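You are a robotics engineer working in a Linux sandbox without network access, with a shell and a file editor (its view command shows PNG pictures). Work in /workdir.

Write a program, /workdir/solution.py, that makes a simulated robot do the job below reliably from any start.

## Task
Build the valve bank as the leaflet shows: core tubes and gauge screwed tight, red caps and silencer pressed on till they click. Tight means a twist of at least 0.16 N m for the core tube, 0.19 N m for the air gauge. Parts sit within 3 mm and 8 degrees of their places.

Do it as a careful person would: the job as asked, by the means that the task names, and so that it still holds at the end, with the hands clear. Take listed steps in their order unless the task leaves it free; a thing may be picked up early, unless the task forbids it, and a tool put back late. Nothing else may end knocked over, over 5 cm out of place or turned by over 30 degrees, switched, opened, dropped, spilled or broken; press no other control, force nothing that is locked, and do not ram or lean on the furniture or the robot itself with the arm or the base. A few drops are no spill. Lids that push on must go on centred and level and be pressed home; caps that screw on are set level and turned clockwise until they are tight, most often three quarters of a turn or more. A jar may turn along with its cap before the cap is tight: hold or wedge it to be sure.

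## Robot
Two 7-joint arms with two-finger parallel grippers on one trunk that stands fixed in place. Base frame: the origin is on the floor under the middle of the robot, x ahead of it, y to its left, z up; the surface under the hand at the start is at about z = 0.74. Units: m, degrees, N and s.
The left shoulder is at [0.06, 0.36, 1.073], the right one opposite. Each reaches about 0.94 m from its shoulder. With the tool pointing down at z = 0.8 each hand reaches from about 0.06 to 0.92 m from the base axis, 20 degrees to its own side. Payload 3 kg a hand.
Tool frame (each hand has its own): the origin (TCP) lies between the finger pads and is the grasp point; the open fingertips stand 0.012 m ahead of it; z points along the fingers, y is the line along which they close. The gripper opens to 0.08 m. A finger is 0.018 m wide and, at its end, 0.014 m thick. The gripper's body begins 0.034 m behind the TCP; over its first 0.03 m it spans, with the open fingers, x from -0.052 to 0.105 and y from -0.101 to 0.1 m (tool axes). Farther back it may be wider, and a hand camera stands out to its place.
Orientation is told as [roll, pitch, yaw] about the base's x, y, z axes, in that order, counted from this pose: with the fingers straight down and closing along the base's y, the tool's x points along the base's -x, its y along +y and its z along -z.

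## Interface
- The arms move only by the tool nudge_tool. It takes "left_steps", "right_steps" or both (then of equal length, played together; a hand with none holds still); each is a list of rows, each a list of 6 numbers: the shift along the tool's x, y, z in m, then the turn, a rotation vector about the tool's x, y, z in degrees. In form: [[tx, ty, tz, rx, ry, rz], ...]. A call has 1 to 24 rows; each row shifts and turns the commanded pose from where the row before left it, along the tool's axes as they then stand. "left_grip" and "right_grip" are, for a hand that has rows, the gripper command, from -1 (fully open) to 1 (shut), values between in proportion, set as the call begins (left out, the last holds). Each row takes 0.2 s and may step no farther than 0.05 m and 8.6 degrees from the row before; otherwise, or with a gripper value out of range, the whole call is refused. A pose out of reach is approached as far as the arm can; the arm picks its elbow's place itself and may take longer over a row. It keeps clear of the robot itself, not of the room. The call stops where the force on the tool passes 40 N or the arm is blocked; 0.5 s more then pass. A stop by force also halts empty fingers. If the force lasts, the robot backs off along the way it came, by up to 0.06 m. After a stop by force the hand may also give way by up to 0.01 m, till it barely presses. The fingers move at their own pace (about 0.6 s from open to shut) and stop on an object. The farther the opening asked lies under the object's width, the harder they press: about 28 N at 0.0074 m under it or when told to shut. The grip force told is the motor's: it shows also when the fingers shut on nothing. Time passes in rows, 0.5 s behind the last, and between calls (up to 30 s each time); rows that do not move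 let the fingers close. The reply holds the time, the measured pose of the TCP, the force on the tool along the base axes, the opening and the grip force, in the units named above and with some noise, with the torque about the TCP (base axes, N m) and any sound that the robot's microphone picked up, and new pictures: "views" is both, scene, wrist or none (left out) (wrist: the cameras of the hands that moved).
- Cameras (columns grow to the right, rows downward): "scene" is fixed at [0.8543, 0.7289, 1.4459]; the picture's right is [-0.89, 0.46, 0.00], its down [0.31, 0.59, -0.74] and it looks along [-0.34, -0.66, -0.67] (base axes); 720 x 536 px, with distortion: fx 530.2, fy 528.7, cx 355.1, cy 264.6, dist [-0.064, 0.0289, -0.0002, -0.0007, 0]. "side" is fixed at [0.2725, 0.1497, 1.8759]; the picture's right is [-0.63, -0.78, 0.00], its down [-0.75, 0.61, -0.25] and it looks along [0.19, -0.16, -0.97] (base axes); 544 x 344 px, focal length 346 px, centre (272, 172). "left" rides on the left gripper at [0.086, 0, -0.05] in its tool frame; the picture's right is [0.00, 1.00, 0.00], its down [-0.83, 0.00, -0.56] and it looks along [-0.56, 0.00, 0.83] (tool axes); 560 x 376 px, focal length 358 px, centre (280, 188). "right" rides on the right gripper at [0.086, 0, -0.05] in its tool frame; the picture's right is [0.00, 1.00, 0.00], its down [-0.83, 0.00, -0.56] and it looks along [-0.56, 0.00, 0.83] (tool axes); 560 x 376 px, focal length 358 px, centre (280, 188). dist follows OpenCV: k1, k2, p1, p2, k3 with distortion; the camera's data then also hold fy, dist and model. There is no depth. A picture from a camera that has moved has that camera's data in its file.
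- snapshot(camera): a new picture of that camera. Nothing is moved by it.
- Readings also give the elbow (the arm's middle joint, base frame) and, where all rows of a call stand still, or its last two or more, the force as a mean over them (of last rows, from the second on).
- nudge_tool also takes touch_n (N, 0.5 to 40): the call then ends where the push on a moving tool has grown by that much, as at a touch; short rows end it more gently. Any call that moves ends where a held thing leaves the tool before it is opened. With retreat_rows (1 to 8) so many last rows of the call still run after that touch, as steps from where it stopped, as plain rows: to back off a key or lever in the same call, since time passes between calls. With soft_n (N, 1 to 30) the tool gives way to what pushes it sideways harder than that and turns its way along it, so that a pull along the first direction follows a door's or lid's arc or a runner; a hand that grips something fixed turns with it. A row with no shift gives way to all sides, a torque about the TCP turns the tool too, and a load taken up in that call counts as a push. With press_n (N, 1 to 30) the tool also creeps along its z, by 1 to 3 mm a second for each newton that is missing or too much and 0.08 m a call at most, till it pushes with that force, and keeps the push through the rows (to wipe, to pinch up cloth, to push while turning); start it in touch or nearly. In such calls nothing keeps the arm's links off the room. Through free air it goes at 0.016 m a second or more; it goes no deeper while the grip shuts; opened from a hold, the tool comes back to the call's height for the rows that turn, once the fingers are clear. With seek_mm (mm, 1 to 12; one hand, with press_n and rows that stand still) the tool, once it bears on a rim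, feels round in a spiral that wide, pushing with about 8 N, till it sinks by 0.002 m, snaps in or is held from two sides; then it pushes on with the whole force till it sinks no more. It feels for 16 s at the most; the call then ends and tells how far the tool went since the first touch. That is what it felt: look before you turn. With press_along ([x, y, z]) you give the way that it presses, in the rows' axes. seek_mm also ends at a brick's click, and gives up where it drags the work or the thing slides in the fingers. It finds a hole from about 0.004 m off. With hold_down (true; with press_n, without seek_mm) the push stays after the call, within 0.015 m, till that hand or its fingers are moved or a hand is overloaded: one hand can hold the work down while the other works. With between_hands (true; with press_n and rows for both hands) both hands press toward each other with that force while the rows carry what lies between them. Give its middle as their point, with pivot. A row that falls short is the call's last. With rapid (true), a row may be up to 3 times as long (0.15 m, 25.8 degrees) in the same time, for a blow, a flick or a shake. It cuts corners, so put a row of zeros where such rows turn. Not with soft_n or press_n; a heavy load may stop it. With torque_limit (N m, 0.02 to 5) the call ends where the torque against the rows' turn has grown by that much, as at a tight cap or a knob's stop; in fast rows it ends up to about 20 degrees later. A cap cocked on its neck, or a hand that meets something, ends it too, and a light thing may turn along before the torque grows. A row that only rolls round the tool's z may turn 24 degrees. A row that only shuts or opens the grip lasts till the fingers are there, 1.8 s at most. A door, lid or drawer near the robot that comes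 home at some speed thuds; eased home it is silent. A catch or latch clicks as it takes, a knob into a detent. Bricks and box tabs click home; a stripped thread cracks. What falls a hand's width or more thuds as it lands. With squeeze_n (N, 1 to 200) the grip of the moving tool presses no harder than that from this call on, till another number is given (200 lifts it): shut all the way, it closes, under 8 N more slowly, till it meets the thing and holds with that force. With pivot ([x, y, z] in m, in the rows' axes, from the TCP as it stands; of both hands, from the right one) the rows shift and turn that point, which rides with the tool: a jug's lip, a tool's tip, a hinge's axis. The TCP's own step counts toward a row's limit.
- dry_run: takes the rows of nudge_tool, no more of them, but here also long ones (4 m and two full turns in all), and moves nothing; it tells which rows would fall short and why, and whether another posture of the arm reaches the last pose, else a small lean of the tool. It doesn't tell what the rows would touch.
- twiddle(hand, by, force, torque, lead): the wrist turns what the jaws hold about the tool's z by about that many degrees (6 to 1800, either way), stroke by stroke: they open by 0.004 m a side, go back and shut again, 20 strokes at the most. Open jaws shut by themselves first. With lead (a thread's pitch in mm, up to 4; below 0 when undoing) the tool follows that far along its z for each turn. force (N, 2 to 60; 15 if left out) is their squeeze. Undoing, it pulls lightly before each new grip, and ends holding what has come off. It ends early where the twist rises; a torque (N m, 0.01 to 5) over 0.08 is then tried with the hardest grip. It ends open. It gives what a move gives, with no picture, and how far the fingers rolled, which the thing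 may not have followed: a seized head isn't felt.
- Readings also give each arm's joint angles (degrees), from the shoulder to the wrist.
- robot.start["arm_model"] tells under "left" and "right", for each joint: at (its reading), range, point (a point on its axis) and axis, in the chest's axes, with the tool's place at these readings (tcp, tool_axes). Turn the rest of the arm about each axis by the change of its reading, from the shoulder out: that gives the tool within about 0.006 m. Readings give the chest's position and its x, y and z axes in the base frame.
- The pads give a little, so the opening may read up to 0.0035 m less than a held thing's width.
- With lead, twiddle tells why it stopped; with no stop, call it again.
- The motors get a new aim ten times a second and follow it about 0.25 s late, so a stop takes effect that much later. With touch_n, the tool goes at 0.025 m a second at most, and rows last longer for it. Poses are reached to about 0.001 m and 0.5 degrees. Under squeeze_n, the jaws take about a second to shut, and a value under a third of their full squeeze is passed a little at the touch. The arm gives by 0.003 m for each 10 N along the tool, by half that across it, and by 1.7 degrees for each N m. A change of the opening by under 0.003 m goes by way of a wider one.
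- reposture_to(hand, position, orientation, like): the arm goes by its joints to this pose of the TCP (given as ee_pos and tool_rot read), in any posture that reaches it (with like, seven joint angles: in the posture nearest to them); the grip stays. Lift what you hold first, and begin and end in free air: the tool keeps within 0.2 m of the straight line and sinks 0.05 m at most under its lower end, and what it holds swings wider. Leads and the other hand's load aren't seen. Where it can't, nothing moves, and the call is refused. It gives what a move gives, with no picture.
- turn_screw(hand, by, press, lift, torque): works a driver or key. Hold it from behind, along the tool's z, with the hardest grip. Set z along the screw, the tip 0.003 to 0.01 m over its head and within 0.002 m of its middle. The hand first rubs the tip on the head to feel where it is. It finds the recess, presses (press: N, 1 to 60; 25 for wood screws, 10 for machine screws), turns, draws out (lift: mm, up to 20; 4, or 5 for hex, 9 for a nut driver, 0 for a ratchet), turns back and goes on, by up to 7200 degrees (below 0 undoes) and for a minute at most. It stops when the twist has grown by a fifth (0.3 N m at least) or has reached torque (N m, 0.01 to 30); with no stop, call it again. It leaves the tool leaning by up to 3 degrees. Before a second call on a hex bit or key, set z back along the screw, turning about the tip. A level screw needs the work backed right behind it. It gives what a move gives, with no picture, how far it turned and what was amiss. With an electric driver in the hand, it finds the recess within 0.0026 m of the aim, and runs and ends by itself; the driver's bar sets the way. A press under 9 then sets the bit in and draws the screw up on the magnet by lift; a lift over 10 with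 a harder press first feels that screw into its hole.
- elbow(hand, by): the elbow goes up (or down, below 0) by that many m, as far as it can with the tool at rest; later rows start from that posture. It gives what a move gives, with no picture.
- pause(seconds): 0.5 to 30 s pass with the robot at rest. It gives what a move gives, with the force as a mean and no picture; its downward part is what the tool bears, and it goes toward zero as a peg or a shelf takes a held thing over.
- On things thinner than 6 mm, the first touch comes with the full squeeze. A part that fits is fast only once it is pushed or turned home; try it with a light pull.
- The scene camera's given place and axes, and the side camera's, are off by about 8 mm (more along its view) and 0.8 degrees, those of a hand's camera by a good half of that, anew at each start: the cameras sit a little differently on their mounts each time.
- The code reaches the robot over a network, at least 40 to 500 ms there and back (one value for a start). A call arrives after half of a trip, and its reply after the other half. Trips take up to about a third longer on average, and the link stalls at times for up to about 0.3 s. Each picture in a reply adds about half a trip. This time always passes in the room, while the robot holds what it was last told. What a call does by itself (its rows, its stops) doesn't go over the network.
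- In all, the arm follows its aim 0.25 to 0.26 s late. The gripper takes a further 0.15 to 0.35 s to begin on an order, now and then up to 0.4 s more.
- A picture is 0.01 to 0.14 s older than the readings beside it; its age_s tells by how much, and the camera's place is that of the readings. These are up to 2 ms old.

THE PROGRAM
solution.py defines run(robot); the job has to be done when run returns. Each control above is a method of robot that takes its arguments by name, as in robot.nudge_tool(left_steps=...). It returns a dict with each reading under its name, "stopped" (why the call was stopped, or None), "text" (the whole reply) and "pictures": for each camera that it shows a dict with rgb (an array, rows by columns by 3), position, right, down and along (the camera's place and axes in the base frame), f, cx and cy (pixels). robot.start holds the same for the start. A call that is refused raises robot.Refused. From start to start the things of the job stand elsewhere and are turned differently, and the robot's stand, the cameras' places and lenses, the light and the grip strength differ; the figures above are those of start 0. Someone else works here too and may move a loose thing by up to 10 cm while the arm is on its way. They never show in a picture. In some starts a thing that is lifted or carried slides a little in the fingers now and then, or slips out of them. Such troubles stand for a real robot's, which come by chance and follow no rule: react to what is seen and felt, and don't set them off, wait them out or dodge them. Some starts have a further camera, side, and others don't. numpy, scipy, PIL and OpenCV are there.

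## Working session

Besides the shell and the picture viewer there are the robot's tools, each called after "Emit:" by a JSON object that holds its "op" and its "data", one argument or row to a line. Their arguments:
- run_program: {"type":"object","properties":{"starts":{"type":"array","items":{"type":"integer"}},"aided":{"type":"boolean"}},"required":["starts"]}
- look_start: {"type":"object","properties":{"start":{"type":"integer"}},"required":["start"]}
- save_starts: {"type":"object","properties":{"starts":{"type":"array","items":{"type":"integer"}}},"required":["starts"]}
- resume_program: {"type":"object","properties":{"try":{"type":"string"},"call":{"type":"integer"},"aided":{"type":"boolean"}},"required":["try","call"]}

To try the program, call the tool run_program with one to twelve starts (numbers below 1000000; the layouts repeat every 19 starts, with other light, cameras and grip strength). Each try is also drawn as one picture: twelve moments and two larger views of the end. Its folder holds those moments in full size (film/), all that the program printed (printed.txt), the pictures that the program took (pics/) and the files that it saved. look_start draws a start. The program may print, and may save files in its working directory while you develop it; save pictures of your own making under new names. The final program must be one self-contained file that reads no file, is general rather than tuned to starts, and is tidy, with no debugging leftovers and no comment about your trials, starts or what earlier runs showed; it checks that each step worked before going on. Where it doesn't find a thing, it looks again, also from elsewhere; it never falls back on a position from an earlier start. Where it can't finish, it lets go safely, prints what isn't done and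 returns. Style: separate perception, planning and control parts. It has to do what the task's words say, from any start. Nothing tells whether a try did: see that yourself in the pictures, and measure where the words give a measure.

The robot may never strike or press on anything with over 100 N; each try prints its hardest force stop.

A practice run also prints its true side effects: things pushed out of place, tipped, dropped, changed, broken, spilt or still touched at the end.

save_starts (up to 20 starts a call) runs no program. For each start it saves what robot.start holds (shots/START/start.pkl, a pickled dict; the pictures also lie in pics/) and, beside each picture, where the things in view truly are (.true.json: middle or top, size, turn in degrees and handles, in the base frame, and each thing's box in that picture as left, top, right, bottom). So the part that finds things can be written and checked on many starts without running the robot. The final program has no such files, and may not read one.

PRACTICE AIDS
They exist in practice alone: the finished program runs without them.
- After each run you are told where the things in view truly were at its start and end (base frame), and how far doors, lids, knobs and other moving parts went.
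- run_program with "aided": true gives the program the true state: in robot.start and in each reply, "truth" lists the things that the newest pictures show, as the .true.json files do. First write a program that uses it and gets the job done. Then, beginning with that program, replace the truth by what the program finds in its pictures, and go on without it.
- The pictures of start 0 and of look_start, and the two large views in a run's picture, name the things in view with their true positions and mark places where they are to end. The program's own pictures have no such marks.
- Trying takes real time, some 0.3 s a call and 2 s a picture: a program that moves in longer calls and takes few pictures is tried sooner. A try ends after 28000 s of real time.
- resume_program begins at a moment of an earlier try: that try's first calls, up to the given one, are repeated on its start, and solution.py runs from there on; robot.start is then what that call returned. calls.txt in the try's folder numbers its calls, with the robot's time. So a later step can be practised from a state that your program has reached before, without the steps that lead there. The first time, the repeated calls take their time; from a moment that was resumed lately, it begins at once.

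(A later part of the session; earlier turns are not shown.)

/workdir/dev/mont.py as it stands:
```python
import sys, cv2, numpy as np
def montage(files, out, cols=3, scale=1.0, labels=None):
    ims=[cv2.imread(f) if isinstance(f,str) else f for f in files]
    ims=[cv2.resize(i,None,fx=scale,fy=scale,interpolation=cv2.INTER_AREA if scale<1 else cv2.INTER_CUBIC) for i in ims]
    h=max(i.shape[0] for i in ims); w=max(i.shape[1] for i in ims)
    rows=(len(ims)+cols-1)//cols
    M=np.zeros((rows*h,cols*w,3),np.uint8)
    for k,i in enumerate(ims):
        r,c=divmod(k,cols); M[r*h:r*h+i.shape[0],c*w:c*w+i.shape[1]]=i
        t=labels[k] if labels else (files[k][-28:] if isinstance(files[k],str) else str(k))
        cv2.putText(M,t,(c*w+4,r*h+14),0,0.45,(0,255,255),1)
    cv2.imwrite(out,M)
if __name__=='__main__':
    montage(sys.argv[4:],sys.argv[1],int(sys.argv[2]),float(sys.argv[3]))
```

View /workdir/view/a.png

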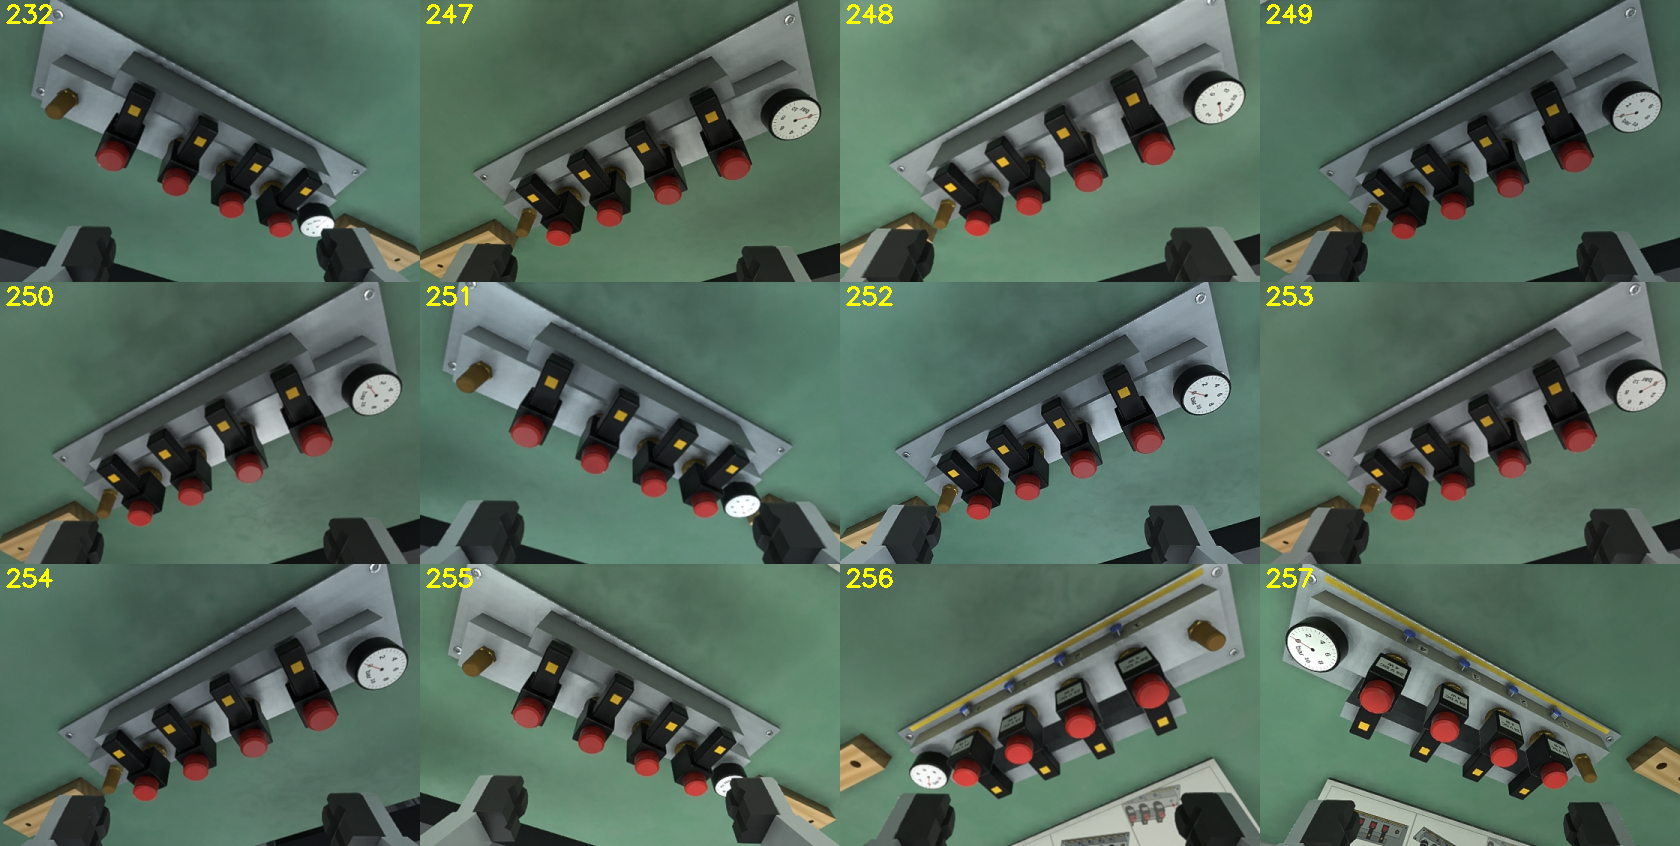

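```bash
cd /workdir/runs && ls 031_start252/pics/*.png | xargs -n1 basename | sort -n | tail -n +45 | head -30 | tr '\n' ' '; python ../dev/mont.py ../view/a.png 4 0.75 031_start248/pics/{656_right,667_right,674_right,677_right,697_left,710_right}.png 031_start255/pics/{759_right,765_left,777_left,783_left,795_left,814_right}.png
```

```text
227_right.png 237_right.png 301_right.png 310_right.png 367_left.png 376_left.png 432_left.png 441_left.png 501_right.png 505_right.png 508_right.png 512_right.png 516_right.png 529_right.png 533_right.png 537_right.png 540_right.png 554_right.png 567_right.png 634_left.png 643_left.png 653_left.png 658_right.png 668_right.png 678_right.png 681_right.png 692_right.png 699_right.png 705_left.png 714_left.png 
```

View /workdir/view/a.png

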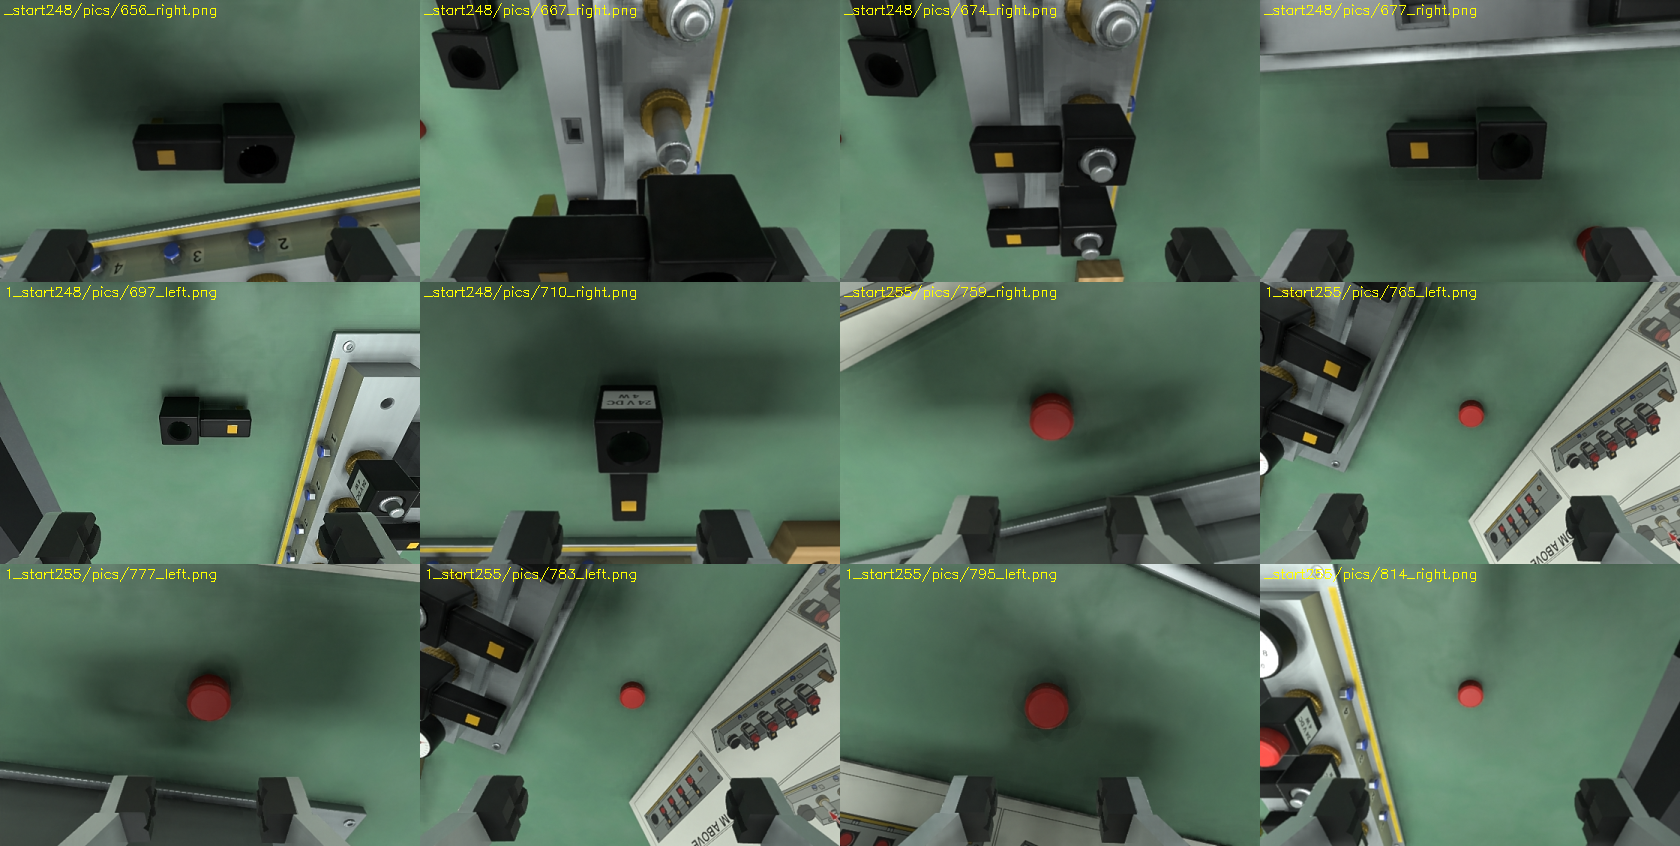

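```bash
cd /workdir/runs && python ../dev/mont.py ../view/a.png 3 0.6 031_start252/pics/{501,508,516,533,540,567}_right.png; md5sum ../solution.py
```

```text
e81d176bdff025be8ac8c3f7a68d402e  ../solution.py
```

View /workdir/view/a.png

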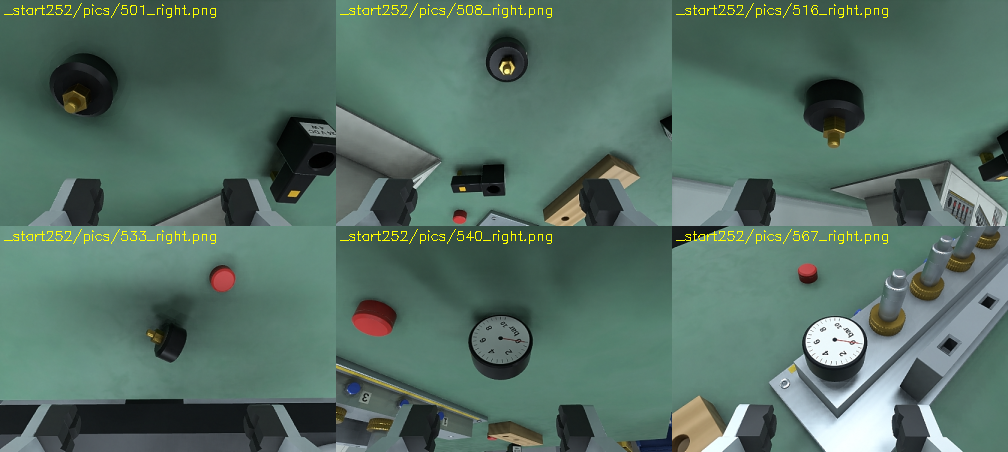

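Emit:
{"op": "run_program", "data": {
  "starts": [258,259,260,261,262,263,264,265]
}}

```text
start 258: the program ran to its end; ended at 1447 s after 796 calls; force stops 0; side effects: none; picture: runs/032_start258/film.png
truly, at the start (base frame, m): valve plunger middle [0.524, 0.357, 0.759], turned 61.0 degrees; valve coil middle [0.704, 0.377, 0.757], turned 32.0 degrees; valve plunger middle [0.625, 0.428, 0.759], turned -115.0 degrees; valve coil middle [0.739, 0.084, 0.757], turned -25.0 degrees; valve plunger middle [0.53, -0.392, 0.759], turned 129.0 degrees; valve coil middle [0.479, 0.079, 0.757], turned 30.0 degrees; valve plunger middle [0.721, 0.015, 0.759], turned 29.0 degrees; valve coil middle [0.733, -0.341, 0.757], turned -107.0 degrees; core tube middle [0.834, 0.372, 0.767], turned -90.0 degrees; coil cap middle [0.572, 0.501, 0.747], turned -48.0 degrees; core tube middle [0.735, 0.216, 0.767], turned 166.0 degrees; coil cap middle [0.845, 0.305, 0.747], turned 48.0 degrees; core tube middle [0.771, -0.044, 0.767], turned 148.0 degrees; coil cap middle [0.782, -0.402, 0.747], turned 53.0 degrees; core tube middle [0.717, -0.491, 0.767], turned 148.0 degrees; coil cap middle [0.772, -0.121, 0.747], turned -94.0 degrees
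truly, at the end (base frame, m): valve plunger middle [0.618, 0.06, 0.787], turned 31.0 degrees; valve coil middle [0.64, 0.12, 0.805], turned -90.0 degrees; valve plunger middle [0.618, 0.121, 0.787], turned 169.0 degrees; valve coil middle [0.64, 0.0, 0.805], turned -90.0 degrees; valve plunger middle [0.618, -0.06, 0.787], turned 164.0 degrees; valve coil middle [0.64, 0.06, 0.805], turned -90.0 degrees; valve coil middle [0.64, -0.06, 0.805], turned -90.0 degrees; core tube middle [0.618, 0.12, 0.803], turned 19.0 degrees; coil cap middle [0.618, 0.12, 0.83], turned -108.0 degrees; core tube middle [0.618, 0.06, 0.803], turned -65.0 degrees; coil cap middle [0.618, 0.06, 0.83], turned 9.0 degrees; core tube middle [0.618, 0.0, 0.803], turned -23.0 degrees; coil cap middle [0.618, -0.06, 0.83], turned 104.0 degrees; core tube middle [0.618, -0.06, 0.803], turned -21.0 degrees; coil cap middle [0.618, 0.0, 0.83], turned -14.0 degrees; air gauge middle [0.618, -0.12, 0.788], turned -29.0 degrees
The valve bank is built.

start 259: the program ran to its end; ended at 1481 s after 873 calls; force stops 0; side effects: none; picture: runs/032_start259/film.png
truly, at the start (base frame, m): valve plunger middle [0.629, 0.419, 0.759], turned -61.0 degrees; valve coil middle [0.437, 0.239, 0.757], turned 27.0 degrees; valve plunger middle [0.655, 0.173, 0.759], turned -52.0 degrees; valve coil middle [0.717, 0.009, 0.757], turned -72.0 degrees; valve plunger middle [0.697, -0.116, 0.759], turned 134.0 degrees; valve coil middle [0.618, -0.271, 0.757], turned 72.0 degrees; valve plunger middle [0.63, -0.518, 0.759], turned 126.0 degrees; valve coil middle [0.392, -0.245, 0.757], turned -64.0 degrees; core tube middle [0.691, 0.452, 0.767], turned 29.0 degrees; coil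 cap middle [0.881, 0.322, 0.747], turned 21.0 degrees; core tube middle [0.671, 0.285, 0.767], turned 157.0 degrees; coil cap middle [0.575, 0.427, 0.747], turned -118.0 degrees; core tube middle [0.66, -0.342, 0.767], turned 78.0 degrees; coil cap middle [0.591, -0.382, 0.747], turned 134.0 degrees; core tube middle [0.624, -0.455, 0.767], turned 91.0 degrees; coil cap middle [0.764, -0.265, 0.747], turned 82.0 degrees
truly, at the end (base frame, m): valve coil middle [0.59, 0.07, 0.805], turned -90.0 degrees; valve coil middle [0.59, 0.01, 0.805], turned -90.0 degrees; valve coil middle [0.59, -0.109, 0.805], turned -90.0 degrees; valve plunger middle [0.568, -0.11, 0.787], turned 171.0 degrees; valve coil middle [0.59, -0.05, 0.805], turned -90.0 degrees; core tube middle [0.568, 0.07, 0.803], turned 140.0 degrees; coil cap middle [0.568, 0.01, 0.83], turned -49.0 degrees; core tube middle [0.568, 0.01, 0.803], turned -72.0 degrees; coil cap middle [0.568, 0.07, 0.83], turned -168.0 degrees; core tube middle [0.568, -0.05, 0.803], turned -112.0 degrees; coil cap middle [0.568, -0.11, 0.83], turned -156.0 degrees; core tube middle [0.568, -0.11, 0.803], turned -106.0 degrees; coil cap middle [0.568, -0.05, 0.83], turned 132.0 degrees; air gauge middle [0.568, -0.17, 0.788], turned -90.0 degrees; exhaust silencer middle [0.568, 0.13, 0.786], turned 178.0 degrees; plunger block middle [0.533, -0.34, 0.751], turned -90.0 degrees
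Trying again: the left arm was held up: stopped in row 7 (left hand): the held thing left the tool; the commanded pose is now the measured one.
Trying again: the left arm was held up: stopped in row 9 (left hand): the held thing left the tool; the commanded pose is now the measured one.
The valve bank is built.

start 260: the program ran to its end; ended at 1287 s after 818 calls; force stops 0; side effects: none; picture: runs/032_start260/film.png
truly, at the start (base frame, m): valve plunger middle [0.525, 0.498, 0.759], turned 67.0 degrees; valve coil middle [0.593, 0.593, 0.757], turned 45.0 degrees; valve plunger middle [0.718, 0.403, 0.746], turned -177.0 degrees; valve coil middle [0.676, 0.347, 0.757], turned 46.0 degrees; valve plunger middle [0.764, 0.041, 0.759], turned -115.0 degrees; valve coil middle [0.683, -0.139, 0.757], turned -35.0 degrees; valve plunger middle [0.665, -0.274, 0.759], turned 28.0 degrees; valve coil middle [0.658, -0.352, 0.757], turned 179.0 degrees; core tube middle [0.786, 0.187, 0.767], turned -123.0 degrees; coil cap middle [0.718, 0.453, 0.747], turned -76.0 degrees; core tube middle [0.745, 0.601, 0.767], turned 73.0 degrees; coil cap middle [0.78, 0.516, 0.747], turned -16.0 degrees; core tube middle [0.401, -0.304, 0.767], turned 132.0 degrees; coil cap middle [0.831, -0.346, 0.747], turned -8.0 degrees; core tube middle [0.711, -0.265, 0.767], turned 55.0 degrees; coil cap middle [0.494, -0.154, 0.747], turned -168.0 degrees
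truly, at the end (base frame, m): valve coil middle [0.64, 0.17, 0.805], turned -90.0 degrees; valve plunger middle [0.618, 0.051, 0.787], turned -86.0 degrees; valve coil middle [0.64, 0.11, 0.805], turned -90.0 degrees; valve coil middle [0.64, 0.05, 0.805], turned -90.0 degrees; valve coil middle [0.64, -0.01, 0.805], turned -90.0 degrees; core tube middle [0.618, 0.11, 0.803], turned -25.0 degrees; coil cap middle [0.618, 0.11, 0.83], turned -126.0 degrees; core tube middle [0.618, 0.17, 0.803], turned 173.0 degrees; coil cap middle [0.618, 0.17, 0.83], turned -76.0 degrees; core tube middle [0.618, -0.01, 0.803], turned -58.0 degrees; coil cap middle [0.618, -0.01, 0.83], turned 32.0 degrees; core tube middle [0.618, 0.05, 0.803], turned -135.0 degrees; coil cap middle [0.618, 0.05, 0.83], turned -118.0 degrees; air gauge middle [0.618, -0.07, 0.788], turned -16.0 degrees; exhaust silencer middle [0.618, 0.23, 0.786], turned -86.0 degrees; plunger block middle [0.583, 0.4, 0.751], turned -90.0 degrees
Trying again: the fingers did not close on the cap.
The valve bank is built.

start 261: the program ran to its end; ended at 1417 s after 734 calls; force stops 0; side effects: none; picture: runs/032_start261/film.png
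truly, at the start (base frame, m): valve plunger middle [0.761, 0.417, 0.759], turned 149.0 degrees; valve coil middle [0.631, 0.465, 0.757], turned -179.0 degrees; valve plunger middle [0.505, 0.054, 0.759], turned 59.0 degrees; valve coil middle [0.387, 0.098, 0.757], turned -20.0 degrees; valve plunger middle [0.456, 0.046, 0.759], turned -39.0 degrees; valve coil middle [0.617, -0.264, 0.757], turned -83.0 degrees; valve plunger middle [0.655, -0.367, 0.759], turned 172.0 degrees; valve coil middle [0.424, -0.075, 0.757], turned -6.0 degrees; core tube middle [0.716, 0.166, 0.767], turned 33.0 degrees; coil cap middle [0.493, 0.501, 0.747], turned -2.0 degrees; core tube middle [0.563, 0.416, 0.767], turned 95.0 degrees; coil cap middle [0.778, 0.365, 0.747], turned 20.0 degrees; core tube middle [0.688, -0.185, 0.767], turned -130.0 degrees; coil cap middle [0.606, -0.384, 0.747], turned 142.0 degrees; core tube middle [0.764, -0.419, 0.767], turned -85.0 degrees; coil cap middle [0.573, -0.578, 0.747], turned -152.0 degrees
truly, at the end (base frame, m): valve plunger middle [0.568, 0.07, 0.787], turned 116.0 degrees; valve coil middle [0.59, 0.07, 0.805], turned -90.0 degrees; valve plunger middle [0.568, 0.011, 0.787], turned 84.0 degrees; valve coil middle [0.59, 0.01, 0.805], turned -90.0 degrees; valve plunger middle [0.568, -0.049, 0.787], turned -54.0 degrees; valve coil middle [0.59, -0.109, 0.805], turned -90.0 degrees; valve plunger middle [0.568, -0.11, 0.787], turned -153.0 degrees; valve coil middle [0.59, -0.05, 0.805], turned -90.0 degrees; core tube middle [0.568, 0.01, 0.803], turned 148.0 degrees; coil cap middle [0.568, 0.07, 0.83], turned -62.0 degrees; core tube middle [0.568, 0.07, 0.803], turned -155.0 degrees; coil cap middle [0.568, 0.01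, 0.83], turned -30.0 degrees; core tube middle [0.568, -0.05, 0.803], turned 28.0 degrees; coil cap middle [0.568, -0.05, 0.83], turned -167.0 degrees; core tube middle [0.568, -0.11, 0.803], turned 78.0 degrees; coil cap middle [0.568, -0.11, 0.83], turned -80.0 degrees
The valve bank is built.

start 262: the program ran to its end; ended at 1146 s after 736 calls; force stops 0; side effects: none; picture: runs/032_start262/film.png
truly, at the start (base frame, m): valve plunger middle [0.705, 0.153, 0.759], turned 132.0 degrees; valve coil middle [0.43, 0.255, 0.757], turned 147.0 degrees; valve plunger middle [0.504, -0.023, 0.759], turned 162.0 degrees; valve coil middle [0.362, -0.006, 0.757], turned -3.0 degrees; valve plunger middle [0.763, -0.397, 0.759], turned 137.0 degrees; valve coil middle [0.698, -0.232, 0.757], turned -158.0 degrees; valve plunger middle [0.536, -0.173, 0.767], turned 67.0 degrees; valve coil middle [0.657, -0.532, 0.757], turned -140.0 degrees; core tube middle [0.778, 0.293, 0.767], turned 173.0 degrees; coil cap middle [0.601, 0.392, 0.747], turned -59.0 degrees; core tube middle [0.6, 0.261, 0.767], turned 167.0 degrees; coil cap middle [0.705, 0.209, 0.747], turned 154.0 degrees; core tube middle [0.38, -0.315, 0.767], turned -51.0 degrees; coil cap middle [0.761, -0.313, 0.747], turned -163.0 degrees; core tube middle [0.704, -0.36, 0.767], turned 46.0 degrees; coil cap middle [0.682, -0.43, 0.747], turned 55.0 degrees
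truly, at the end (base frame, m): valve coil middle [0.59, 0.021, 0.805], turned -90.0 degrees; valve coil middle [0.59, -0.039, 0.805], turned -90.0 degrees; valve coil middle [0.591, -0.1, 0.805], turned -90.0 degrees; valve coil middle [0.59, -0.159, 0.805], turned -90.0 degrees; core tube middle [0.568, 0.02, 0.803], turned -82.0 degrees; coil cap middle [0.568, 0.02, 0.83], turned -108.0 degrees; core tube middle [0.568, -0.04, 0.803], turned -78.0 degrees; coil cap middle [0.568, -0.04, 0.83], turned 115.0 degrees; core tube middle [0.568, -0.1, 0.803], turned 104.0 degrees; coil cap middle [0.568, -0.1, 0.83], turned -123.0 degrees; core tube middle [0.568, -0.16, 0.803], turned -148.0 degrees; coil cap middle [0.568, -0.16, 0.83], turned 105.0 degrees; air gauge middle [0.568, -0.22, 0.788], turned -102.0 degrees; exhaust silencer middle [0.568, 0.08, 0.786], turned 126.0 degrees; plunger block middle [0.533, -0.39, 0.751], turned -90.0 degrees; plunger block middle [0.533, 0.25, 0.751], turned -90.0 degrees
The valve bank is built.

start 263: the program ran to its end; ended at 1173 s after 716 calls; force stops 0; side effects: none; picture: runs/032_start263/film.png
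truly, at the start (base frame, m): valve plunger middle [0.514, 0.142, 0.759], turned 89.0 degrees; valve coil middle [0.416, 0.389, 0.757], turned -164.0 degrees; valve plunger middle [0.701, 0.144, 0.759], turned -80.0 degrees; valve coil middle [0.614, 0.462, 0.757], turned -37.0 degrees; valve plunger middle [0.573, -0.357, 0.759], turned -60.0 degrees; valve coil middle [0.632, -0.439, 0.757], turned -105.0 degrees; valve plunger middle [0.731, -0.087, 0.759], turned -139.0 degrees; valve coil middle [0.377, -0.07, 0.757], turned 31.0 degrees; core tube middle [0.72, 0.308, 0.767], turned -39.0 degrees; coil cap middle [0.717, 0.395, 0.747], turned -129.0 degrees; core tube middle [0.802, 0.458, 0.767], turned 65.0 degrees; coil cap middle [0.756, 0.081, 0.747], turned -175.0 degrees; core tube middle [0.679, -0.226, 0.767], turned 0.0 degrees; coil cap middle [0.708, -0.035, 0.747], turned 146.0 degrees; core tube middle [0.688, 0.049, 0.767], turned 66.0 degrees; coil cap middle [0.638, -0.145, 0.747], turned 101.0 degrees
truly, at the end (base frame, m): valve plunger middle [0.568, 0.11, 0.787], turned 13.0 degrees; valve coil middle [0.59, 0.11, 0.805], turned -90.0 degrees; valve plunger middle [0.568, 0.17, 0.787], turned -72.0 degrees; valve coil middle [0.59, 0.17, 0.805], turned -90.0 degrees; valve plunger middle [0.568, -0.01, 0.787], turned -28.0 degrees; valve coil middle [0.59, -0.01, 0.805], turned -90.0 degrees; valve plunger middle [0.568, 0.05, 0.787], turned -120.0 degrees; valve coil middle [0.59, 0.05, 0.805], turned -90.0 degrees; core tube middle [0.568, 0.11, 0.803], turned 82.0 degrees; coil cap middle [0.568, 0.17, 0.83], turned -179.0 degrees; core tube middle [0.568, 0.17, 0.803], turned 175.0 degrees; coil cap middle [0.568, 0.11, 0.83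], turned 124.0 degrees; core tube middle [0.568, -0.01, 0.803], turned 162.0 degrees; coil cap middle [0.568, 0.05, 0.83], turned 97.0 degrees; core tube middle [0.568, 0.05, 0.803], turned -155.0 degrees; coil cap middle [0.568, -0.01, 0.83], turned 91.0 degrees
The valve bank is built.

start 264: the program ran to its end; ended at 1681 s after 812 calls; force stops 0; side effects: none; picture: runs/032_start264/film.png
truly, at the start (base frame, m): valve plunger middle [0.834, 0.36, 0.759], turned 93.0 degrees; valve coil middle [0.777, 0.223, 0.757], turned 74.0 degrees; valve plunger middle [0.814, 0.403, 0.759], turned -133.0 degrees; valve coil middle [0.79, -0.03, 0.757], turned 98.0 degrees; valve plunger middle [0.566, -0.286, 0.759], turned -144.0 degrees; valve coil middle [0.547, -0.42, 0.757], turned 71.0 degrees; valve plunger middle [0.599, -0.027, 0.759], turned -13.0 degrees; valve coil middle [0.762, -0.305, 0.757], turned -143.0 degrees; core tube middle [0.894, 0.398, 0.767], turned 61.0 degrees; coil cap middle [0.496, 0.067, 0.747], turned -42.0 degrees; core tube middle [0.697, 0.456, 0.767], turned 180.0 degrees; coil cap middle [0.694, 0.339, 0.747], turned 49.0 degrees; core tube middle [0.894, -0.343, 0.767], turned 32.0 degrees; coil cap middle [0.703, -0.566, 0.747], turned 157.0 degrees; core tube middle [0.705, -0.493, 0.767], turned 1.0 degrees; coil cap middle [0.845, -0.151, 0.747], turned 172.0 degrees
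truly, at the end (base frame, m): valve coil middle [0.69, 0.071, 0.805], turned -90.0 degrees; valve coil middle [0.69, 0.01, 0.805], turned -90.0 degrees; valve coil middle [0.691, -0.11, 0.805], turned -90.0 degrees; valve coil middle [0.69, -0.05, 0.805], turned -90.0 degrees; core tube middle [0.668, 0.01, 0.803], turned 142.0 degrees; coil cap middle [0.668, 0.01, 0.83], turned -53.0 degrees; core tube middle [0.668, 0.07, 0.803], turned -72.0 degrees; coil cap middle [0.668, 0.07, 0.83], turned -12.0 degrees; core tube middle [0.668, -0.05, 0.803], turned -122.0 degrees; coil cap middle [0.668, -0.11, 0.83], turned -146.0 degrees; core tube middle [0.668, -0.11, 0.803], turned 170.0 degrees; coil cap middle [0.668, -0.05, 0.83], turned -119.0 degrees; air gauge middle [0.668, -0.17, 0.788], turned 56.0 degrees; exhaust silencer middle [0.668, 0.13, 0.786], turned -4.0 degrees; plunger block middle [0.633, -0.34, 0.751], turned -90.0 degrees
The valve bank is built.

start 265: the program ran to its end; ended at 1374 s after 833 calls; force stops 0; side effects: none; picture: runs/032_start265/film.png
truly, at the start (base frame, m): valve plunger middle [0.652, 0.025, 0.759], turned 39.0 degrees; valve coil middle [0.703, -0.08, 0.757], turned 173.0 degrees; valve plunger middle [0.429, 0.317, 0.759], turned 85.0 degrees; valve coil middle [0.693, 0.4, 0.757], turned 177.0 degrees; valve plunger middle [0.472, -0.388, 0.759], turned -132.0 degrees; valve coil middle [0.692, -0.273, 0.757], turned -8.0 degrees; valve plunger middle [0.812, -0.485, 0.759], turned -72.0 degrees; valve coil middle [0.78, -0.337, 0.757], turned 168.0 degrees; core tube middle [0.398, 0.02, 0.767], turned -38.0 degrees; coil cap middle [0.761, 0.233, 0.747], turned -112.0 degrees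; core tube middle [0.598, 0.212, 0.767], turned 82.0 degrees; coil cap middle [0.446, 0.301, 0.747], turned -144.0 degrees; core tube middle [0.549, -0.576, 0.767], turned 10.0 degrees; coil cap middle [0.837, -0.491, 0.747], turned 49.0 degrees; core tube middle [0.894, -0.396, 0.767], turned 107.0 degrees; coil cap middle [0.663, -0.408, 0.747], turned 81.0 degrees
truly, at the end (base frame, m): valve coil middle [0.59, -0.09, 0.805], turned -90.0 degrees; valve plunger middle [0.568, -0.03, 0.787], turned 60.0 degrees; valve coil middle [0.59, -0.029, 0.805], turned -90.0 degrees; valve plunger middle [0.568, -0.15, 0.787], turned -110.0 degrees; valve coil middle [0.59, -0.15, 0.805], turned -90.0 degrees; valve plunger middle [0.568, -0.209, 0.787], turned -52.0 degrees; valve coil middle [0.59, -0.21, 0.805], turned -90.0 degrees; core tube middle [0.568, -0.09, 0.803], turned 104.0 degrees; coil cap middle [0.568, -0.09, 0.83], turned -143.0 degrees; core tube middle [0.568, -0.03, 0.803], turned -165.0 degrees; coil cap middle [0.568, -0.03, 0.83], turned 176.0 degrees; core tube middle [0.568, -0.21, 0.803], turned -167.0 degrees; coil cap middle [0.568, -0.21, 0.83], turned 100.0 degrees; core tube middle [0.568, -0.15, 0.803], turned -49.0 degrees; coil cap middle [0.568, -0.15, 0.83], turned 131.0 degrees; air gauge middle [0.568, -0.27, 0.788], turned 143.0 degrees
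Trying again: the coil is not where it was thought to be.
The valve bank is built.
```

```bash
cd /workdir && md5sum solution.py && wc -l solution.py && cat dev/last.py && ls && python dev/last.py 032 2
```

```text
e81d176bdff025be8ac8c3f7a68d402e  solution.py
2188 solution.py
# last.py PREFIX [k]: the k-th last picture of each run
import sys,glob,cv2,numpy as np,os
ims=[]; k=int(sys.argv[2]) if len(sys.argv)>2 else 1
for r in sorted(glob.glob(f'/workdir/runs/{sys.argv[1]}*')):
    f=sorted(glob.glob(r+'/pics/*.png'),key=lambda f:int(os.path.basename(f).split('_')[0]))[-k]
    im=cv2.resize(cv2.imread(f),None,fx=0.75,fy=0.75,interpolation=cv2.INTER_AREA); cv2.putText(im,r[-3:],(5,22),0,0.8,(0,255,255),2); ims.append(im)
c=4; ims+=[ims[0]*0]*(-len(ims)%c); cv2.imwrite('/workdir/view/a.png',np.vstack([np.hstack(ims[i:i+c]) for i in range(0,len(ims),c)]))
__pycache__
dev
pics
runs
shots
solution.py
src
start0
view
```

View /workdir/view/a.png

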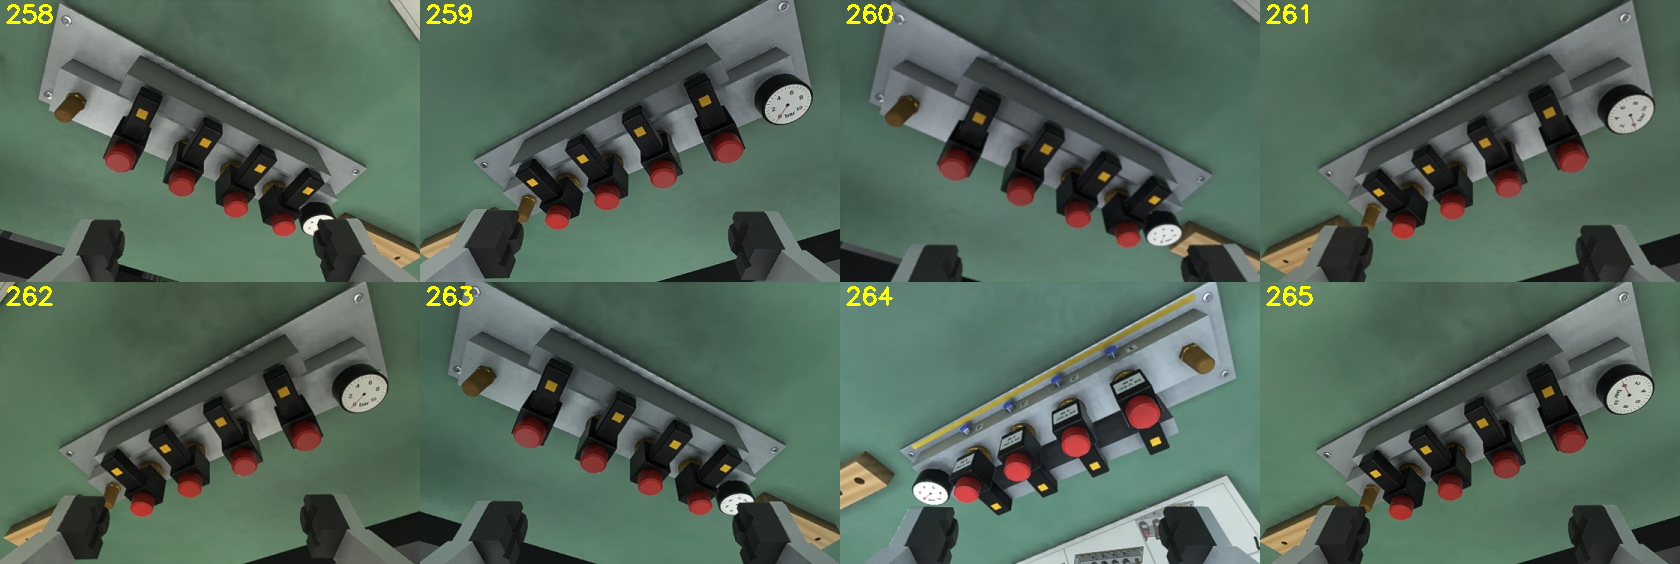

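```bash
cd /workdir && for r in runs/032*; do echo "== $r"; cat $r/printed.txt | tail -8; ls $r | tr '\n' ' '; echo; done
```

```text
== runs/032_start258
The valve bank is built.
calls.txt film film.png pics printed.txt solution.py 
== runs/032_start259
Trying again: the left arm was held up: stopped in row 7 (left hand): the held thing left the tool; the commanded pose is now the measured one.
Trying again: the left arm was held up: stopped in row 9 (left hand): the held thing left the tool; the commanded pose is now the measured one.
The valve bank is built.
calls.txt film film.png pics printed.txt solution.py 
== runs/032_start260
Trying again: the fingers did not close on the cap.
The valve bank is built.
calls.txt film film.png pics printed.txt solution.py 
== runs/032_start261
The valve bank is built.
calls.txt film film.png pics printed.txt solution.py 
== runs/032_start262
The valve bank is built.
calls.txt film film.png pics printed.txt solution.py 
== runs/032_start263
The valve bank is built.
calls.txt film film.png pics printed.txt solution.py 
== runs/032_start264
The valve bank is built.
calls.txt film film.png pics printed.txt solution.py 
== runs/032_start265
Trying again: the coil is not where it was thought to be.
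The valve bank is built.
calls.txt film film.png pics printed.txt solution.py 
```

```bash
cd /workdir && md5sum solution.py runs/031*/solution.py runs/032*/solution.py | awk '{print $1}' | sort | uniq -c; echo "--- imports"; grep -nE "^(import|from) " solution.py; echo "--- file io / aids / leftovers"; grep -nE "\bopen\(|imread|imwrite|pickle|np\.(load|save)|truth|TODO|FIXME|DEBUG|debug|trial|earlier run|start [0-9]+|sleep" solution.py; echo "--- prints"; grep -n "print(" solution.py; python -m py_compile solution.py && echo compiled; echo "--- slips / results"; grep -c "left the tool" runs/03[12]*/printed.txt | grep -v ":0"; grep -l "The valve bank is built" runs/03[12]*/printed.txt | wc -l; cat runs/03[12]*/printed.txt | sed -E 's/row [0-9]+/row N/' | sort | uniq -c
```

```text
     21 e81d176bdff025be8ac8c3f7a68d402e
--- imports
6:import copy
7:import heapq
8:import itertools
9:from contextlib import suppress
10:from dataclasses import dataclass, field, replace
11:from functools import cache, cached_property
12:from operator import attrgetter
14:import cv2
15:import numpy as np
16:from scipy.optimize import least_squares
17:from scipy.spatial import ConvexHull, KDTree
18:from scipy.spatial.transform import Rotation
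--- file io / aids / leftovers
--- prints
1919:                print(f"Trying again: {trouble}.")
2150:            print(f"Trying again: {trouble}.")
2163:        print(f"Trying again: a {part.kind.name} has come off.")
2183:        print("The valve bank is built.")
2185:        print(f"Giving up: {reason}. Parts not fitted: {undone(cell.scene)}.")
compiled
--- slips / results
runs/031_start247/printed.txt:3
runs/031_start248/printed.txt:1
runs/031_start249/printed.txt:1
runs/031_start254/printed.txt:3
runs/031_start257/printed.txt:1
runs/032_start259/printed.txt:2
20
     20 The valve bank is built.
      1 Trying again: the air gauge is not where it was thought to be.
      2 Trying again: the coil is not where it was thought to be.
      2 Trying again: the core tube is not where it was thought to be.
      1 Trying again: the fingers did not close on the cap.
      2 Trying again: the fingers have no room at the cap.
      7 Trying again: the left arm was held up: stopped in row N (left hand): the held thing left the tool; the commanded pose is now the measured one.
      4 Trying again: the right arm was held up: stopped in row N (right hand): the held thing left the tool; the commanded pose is now the measured one.
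      1 Trying again: the right arm was held up: the pose is out of reach.
```

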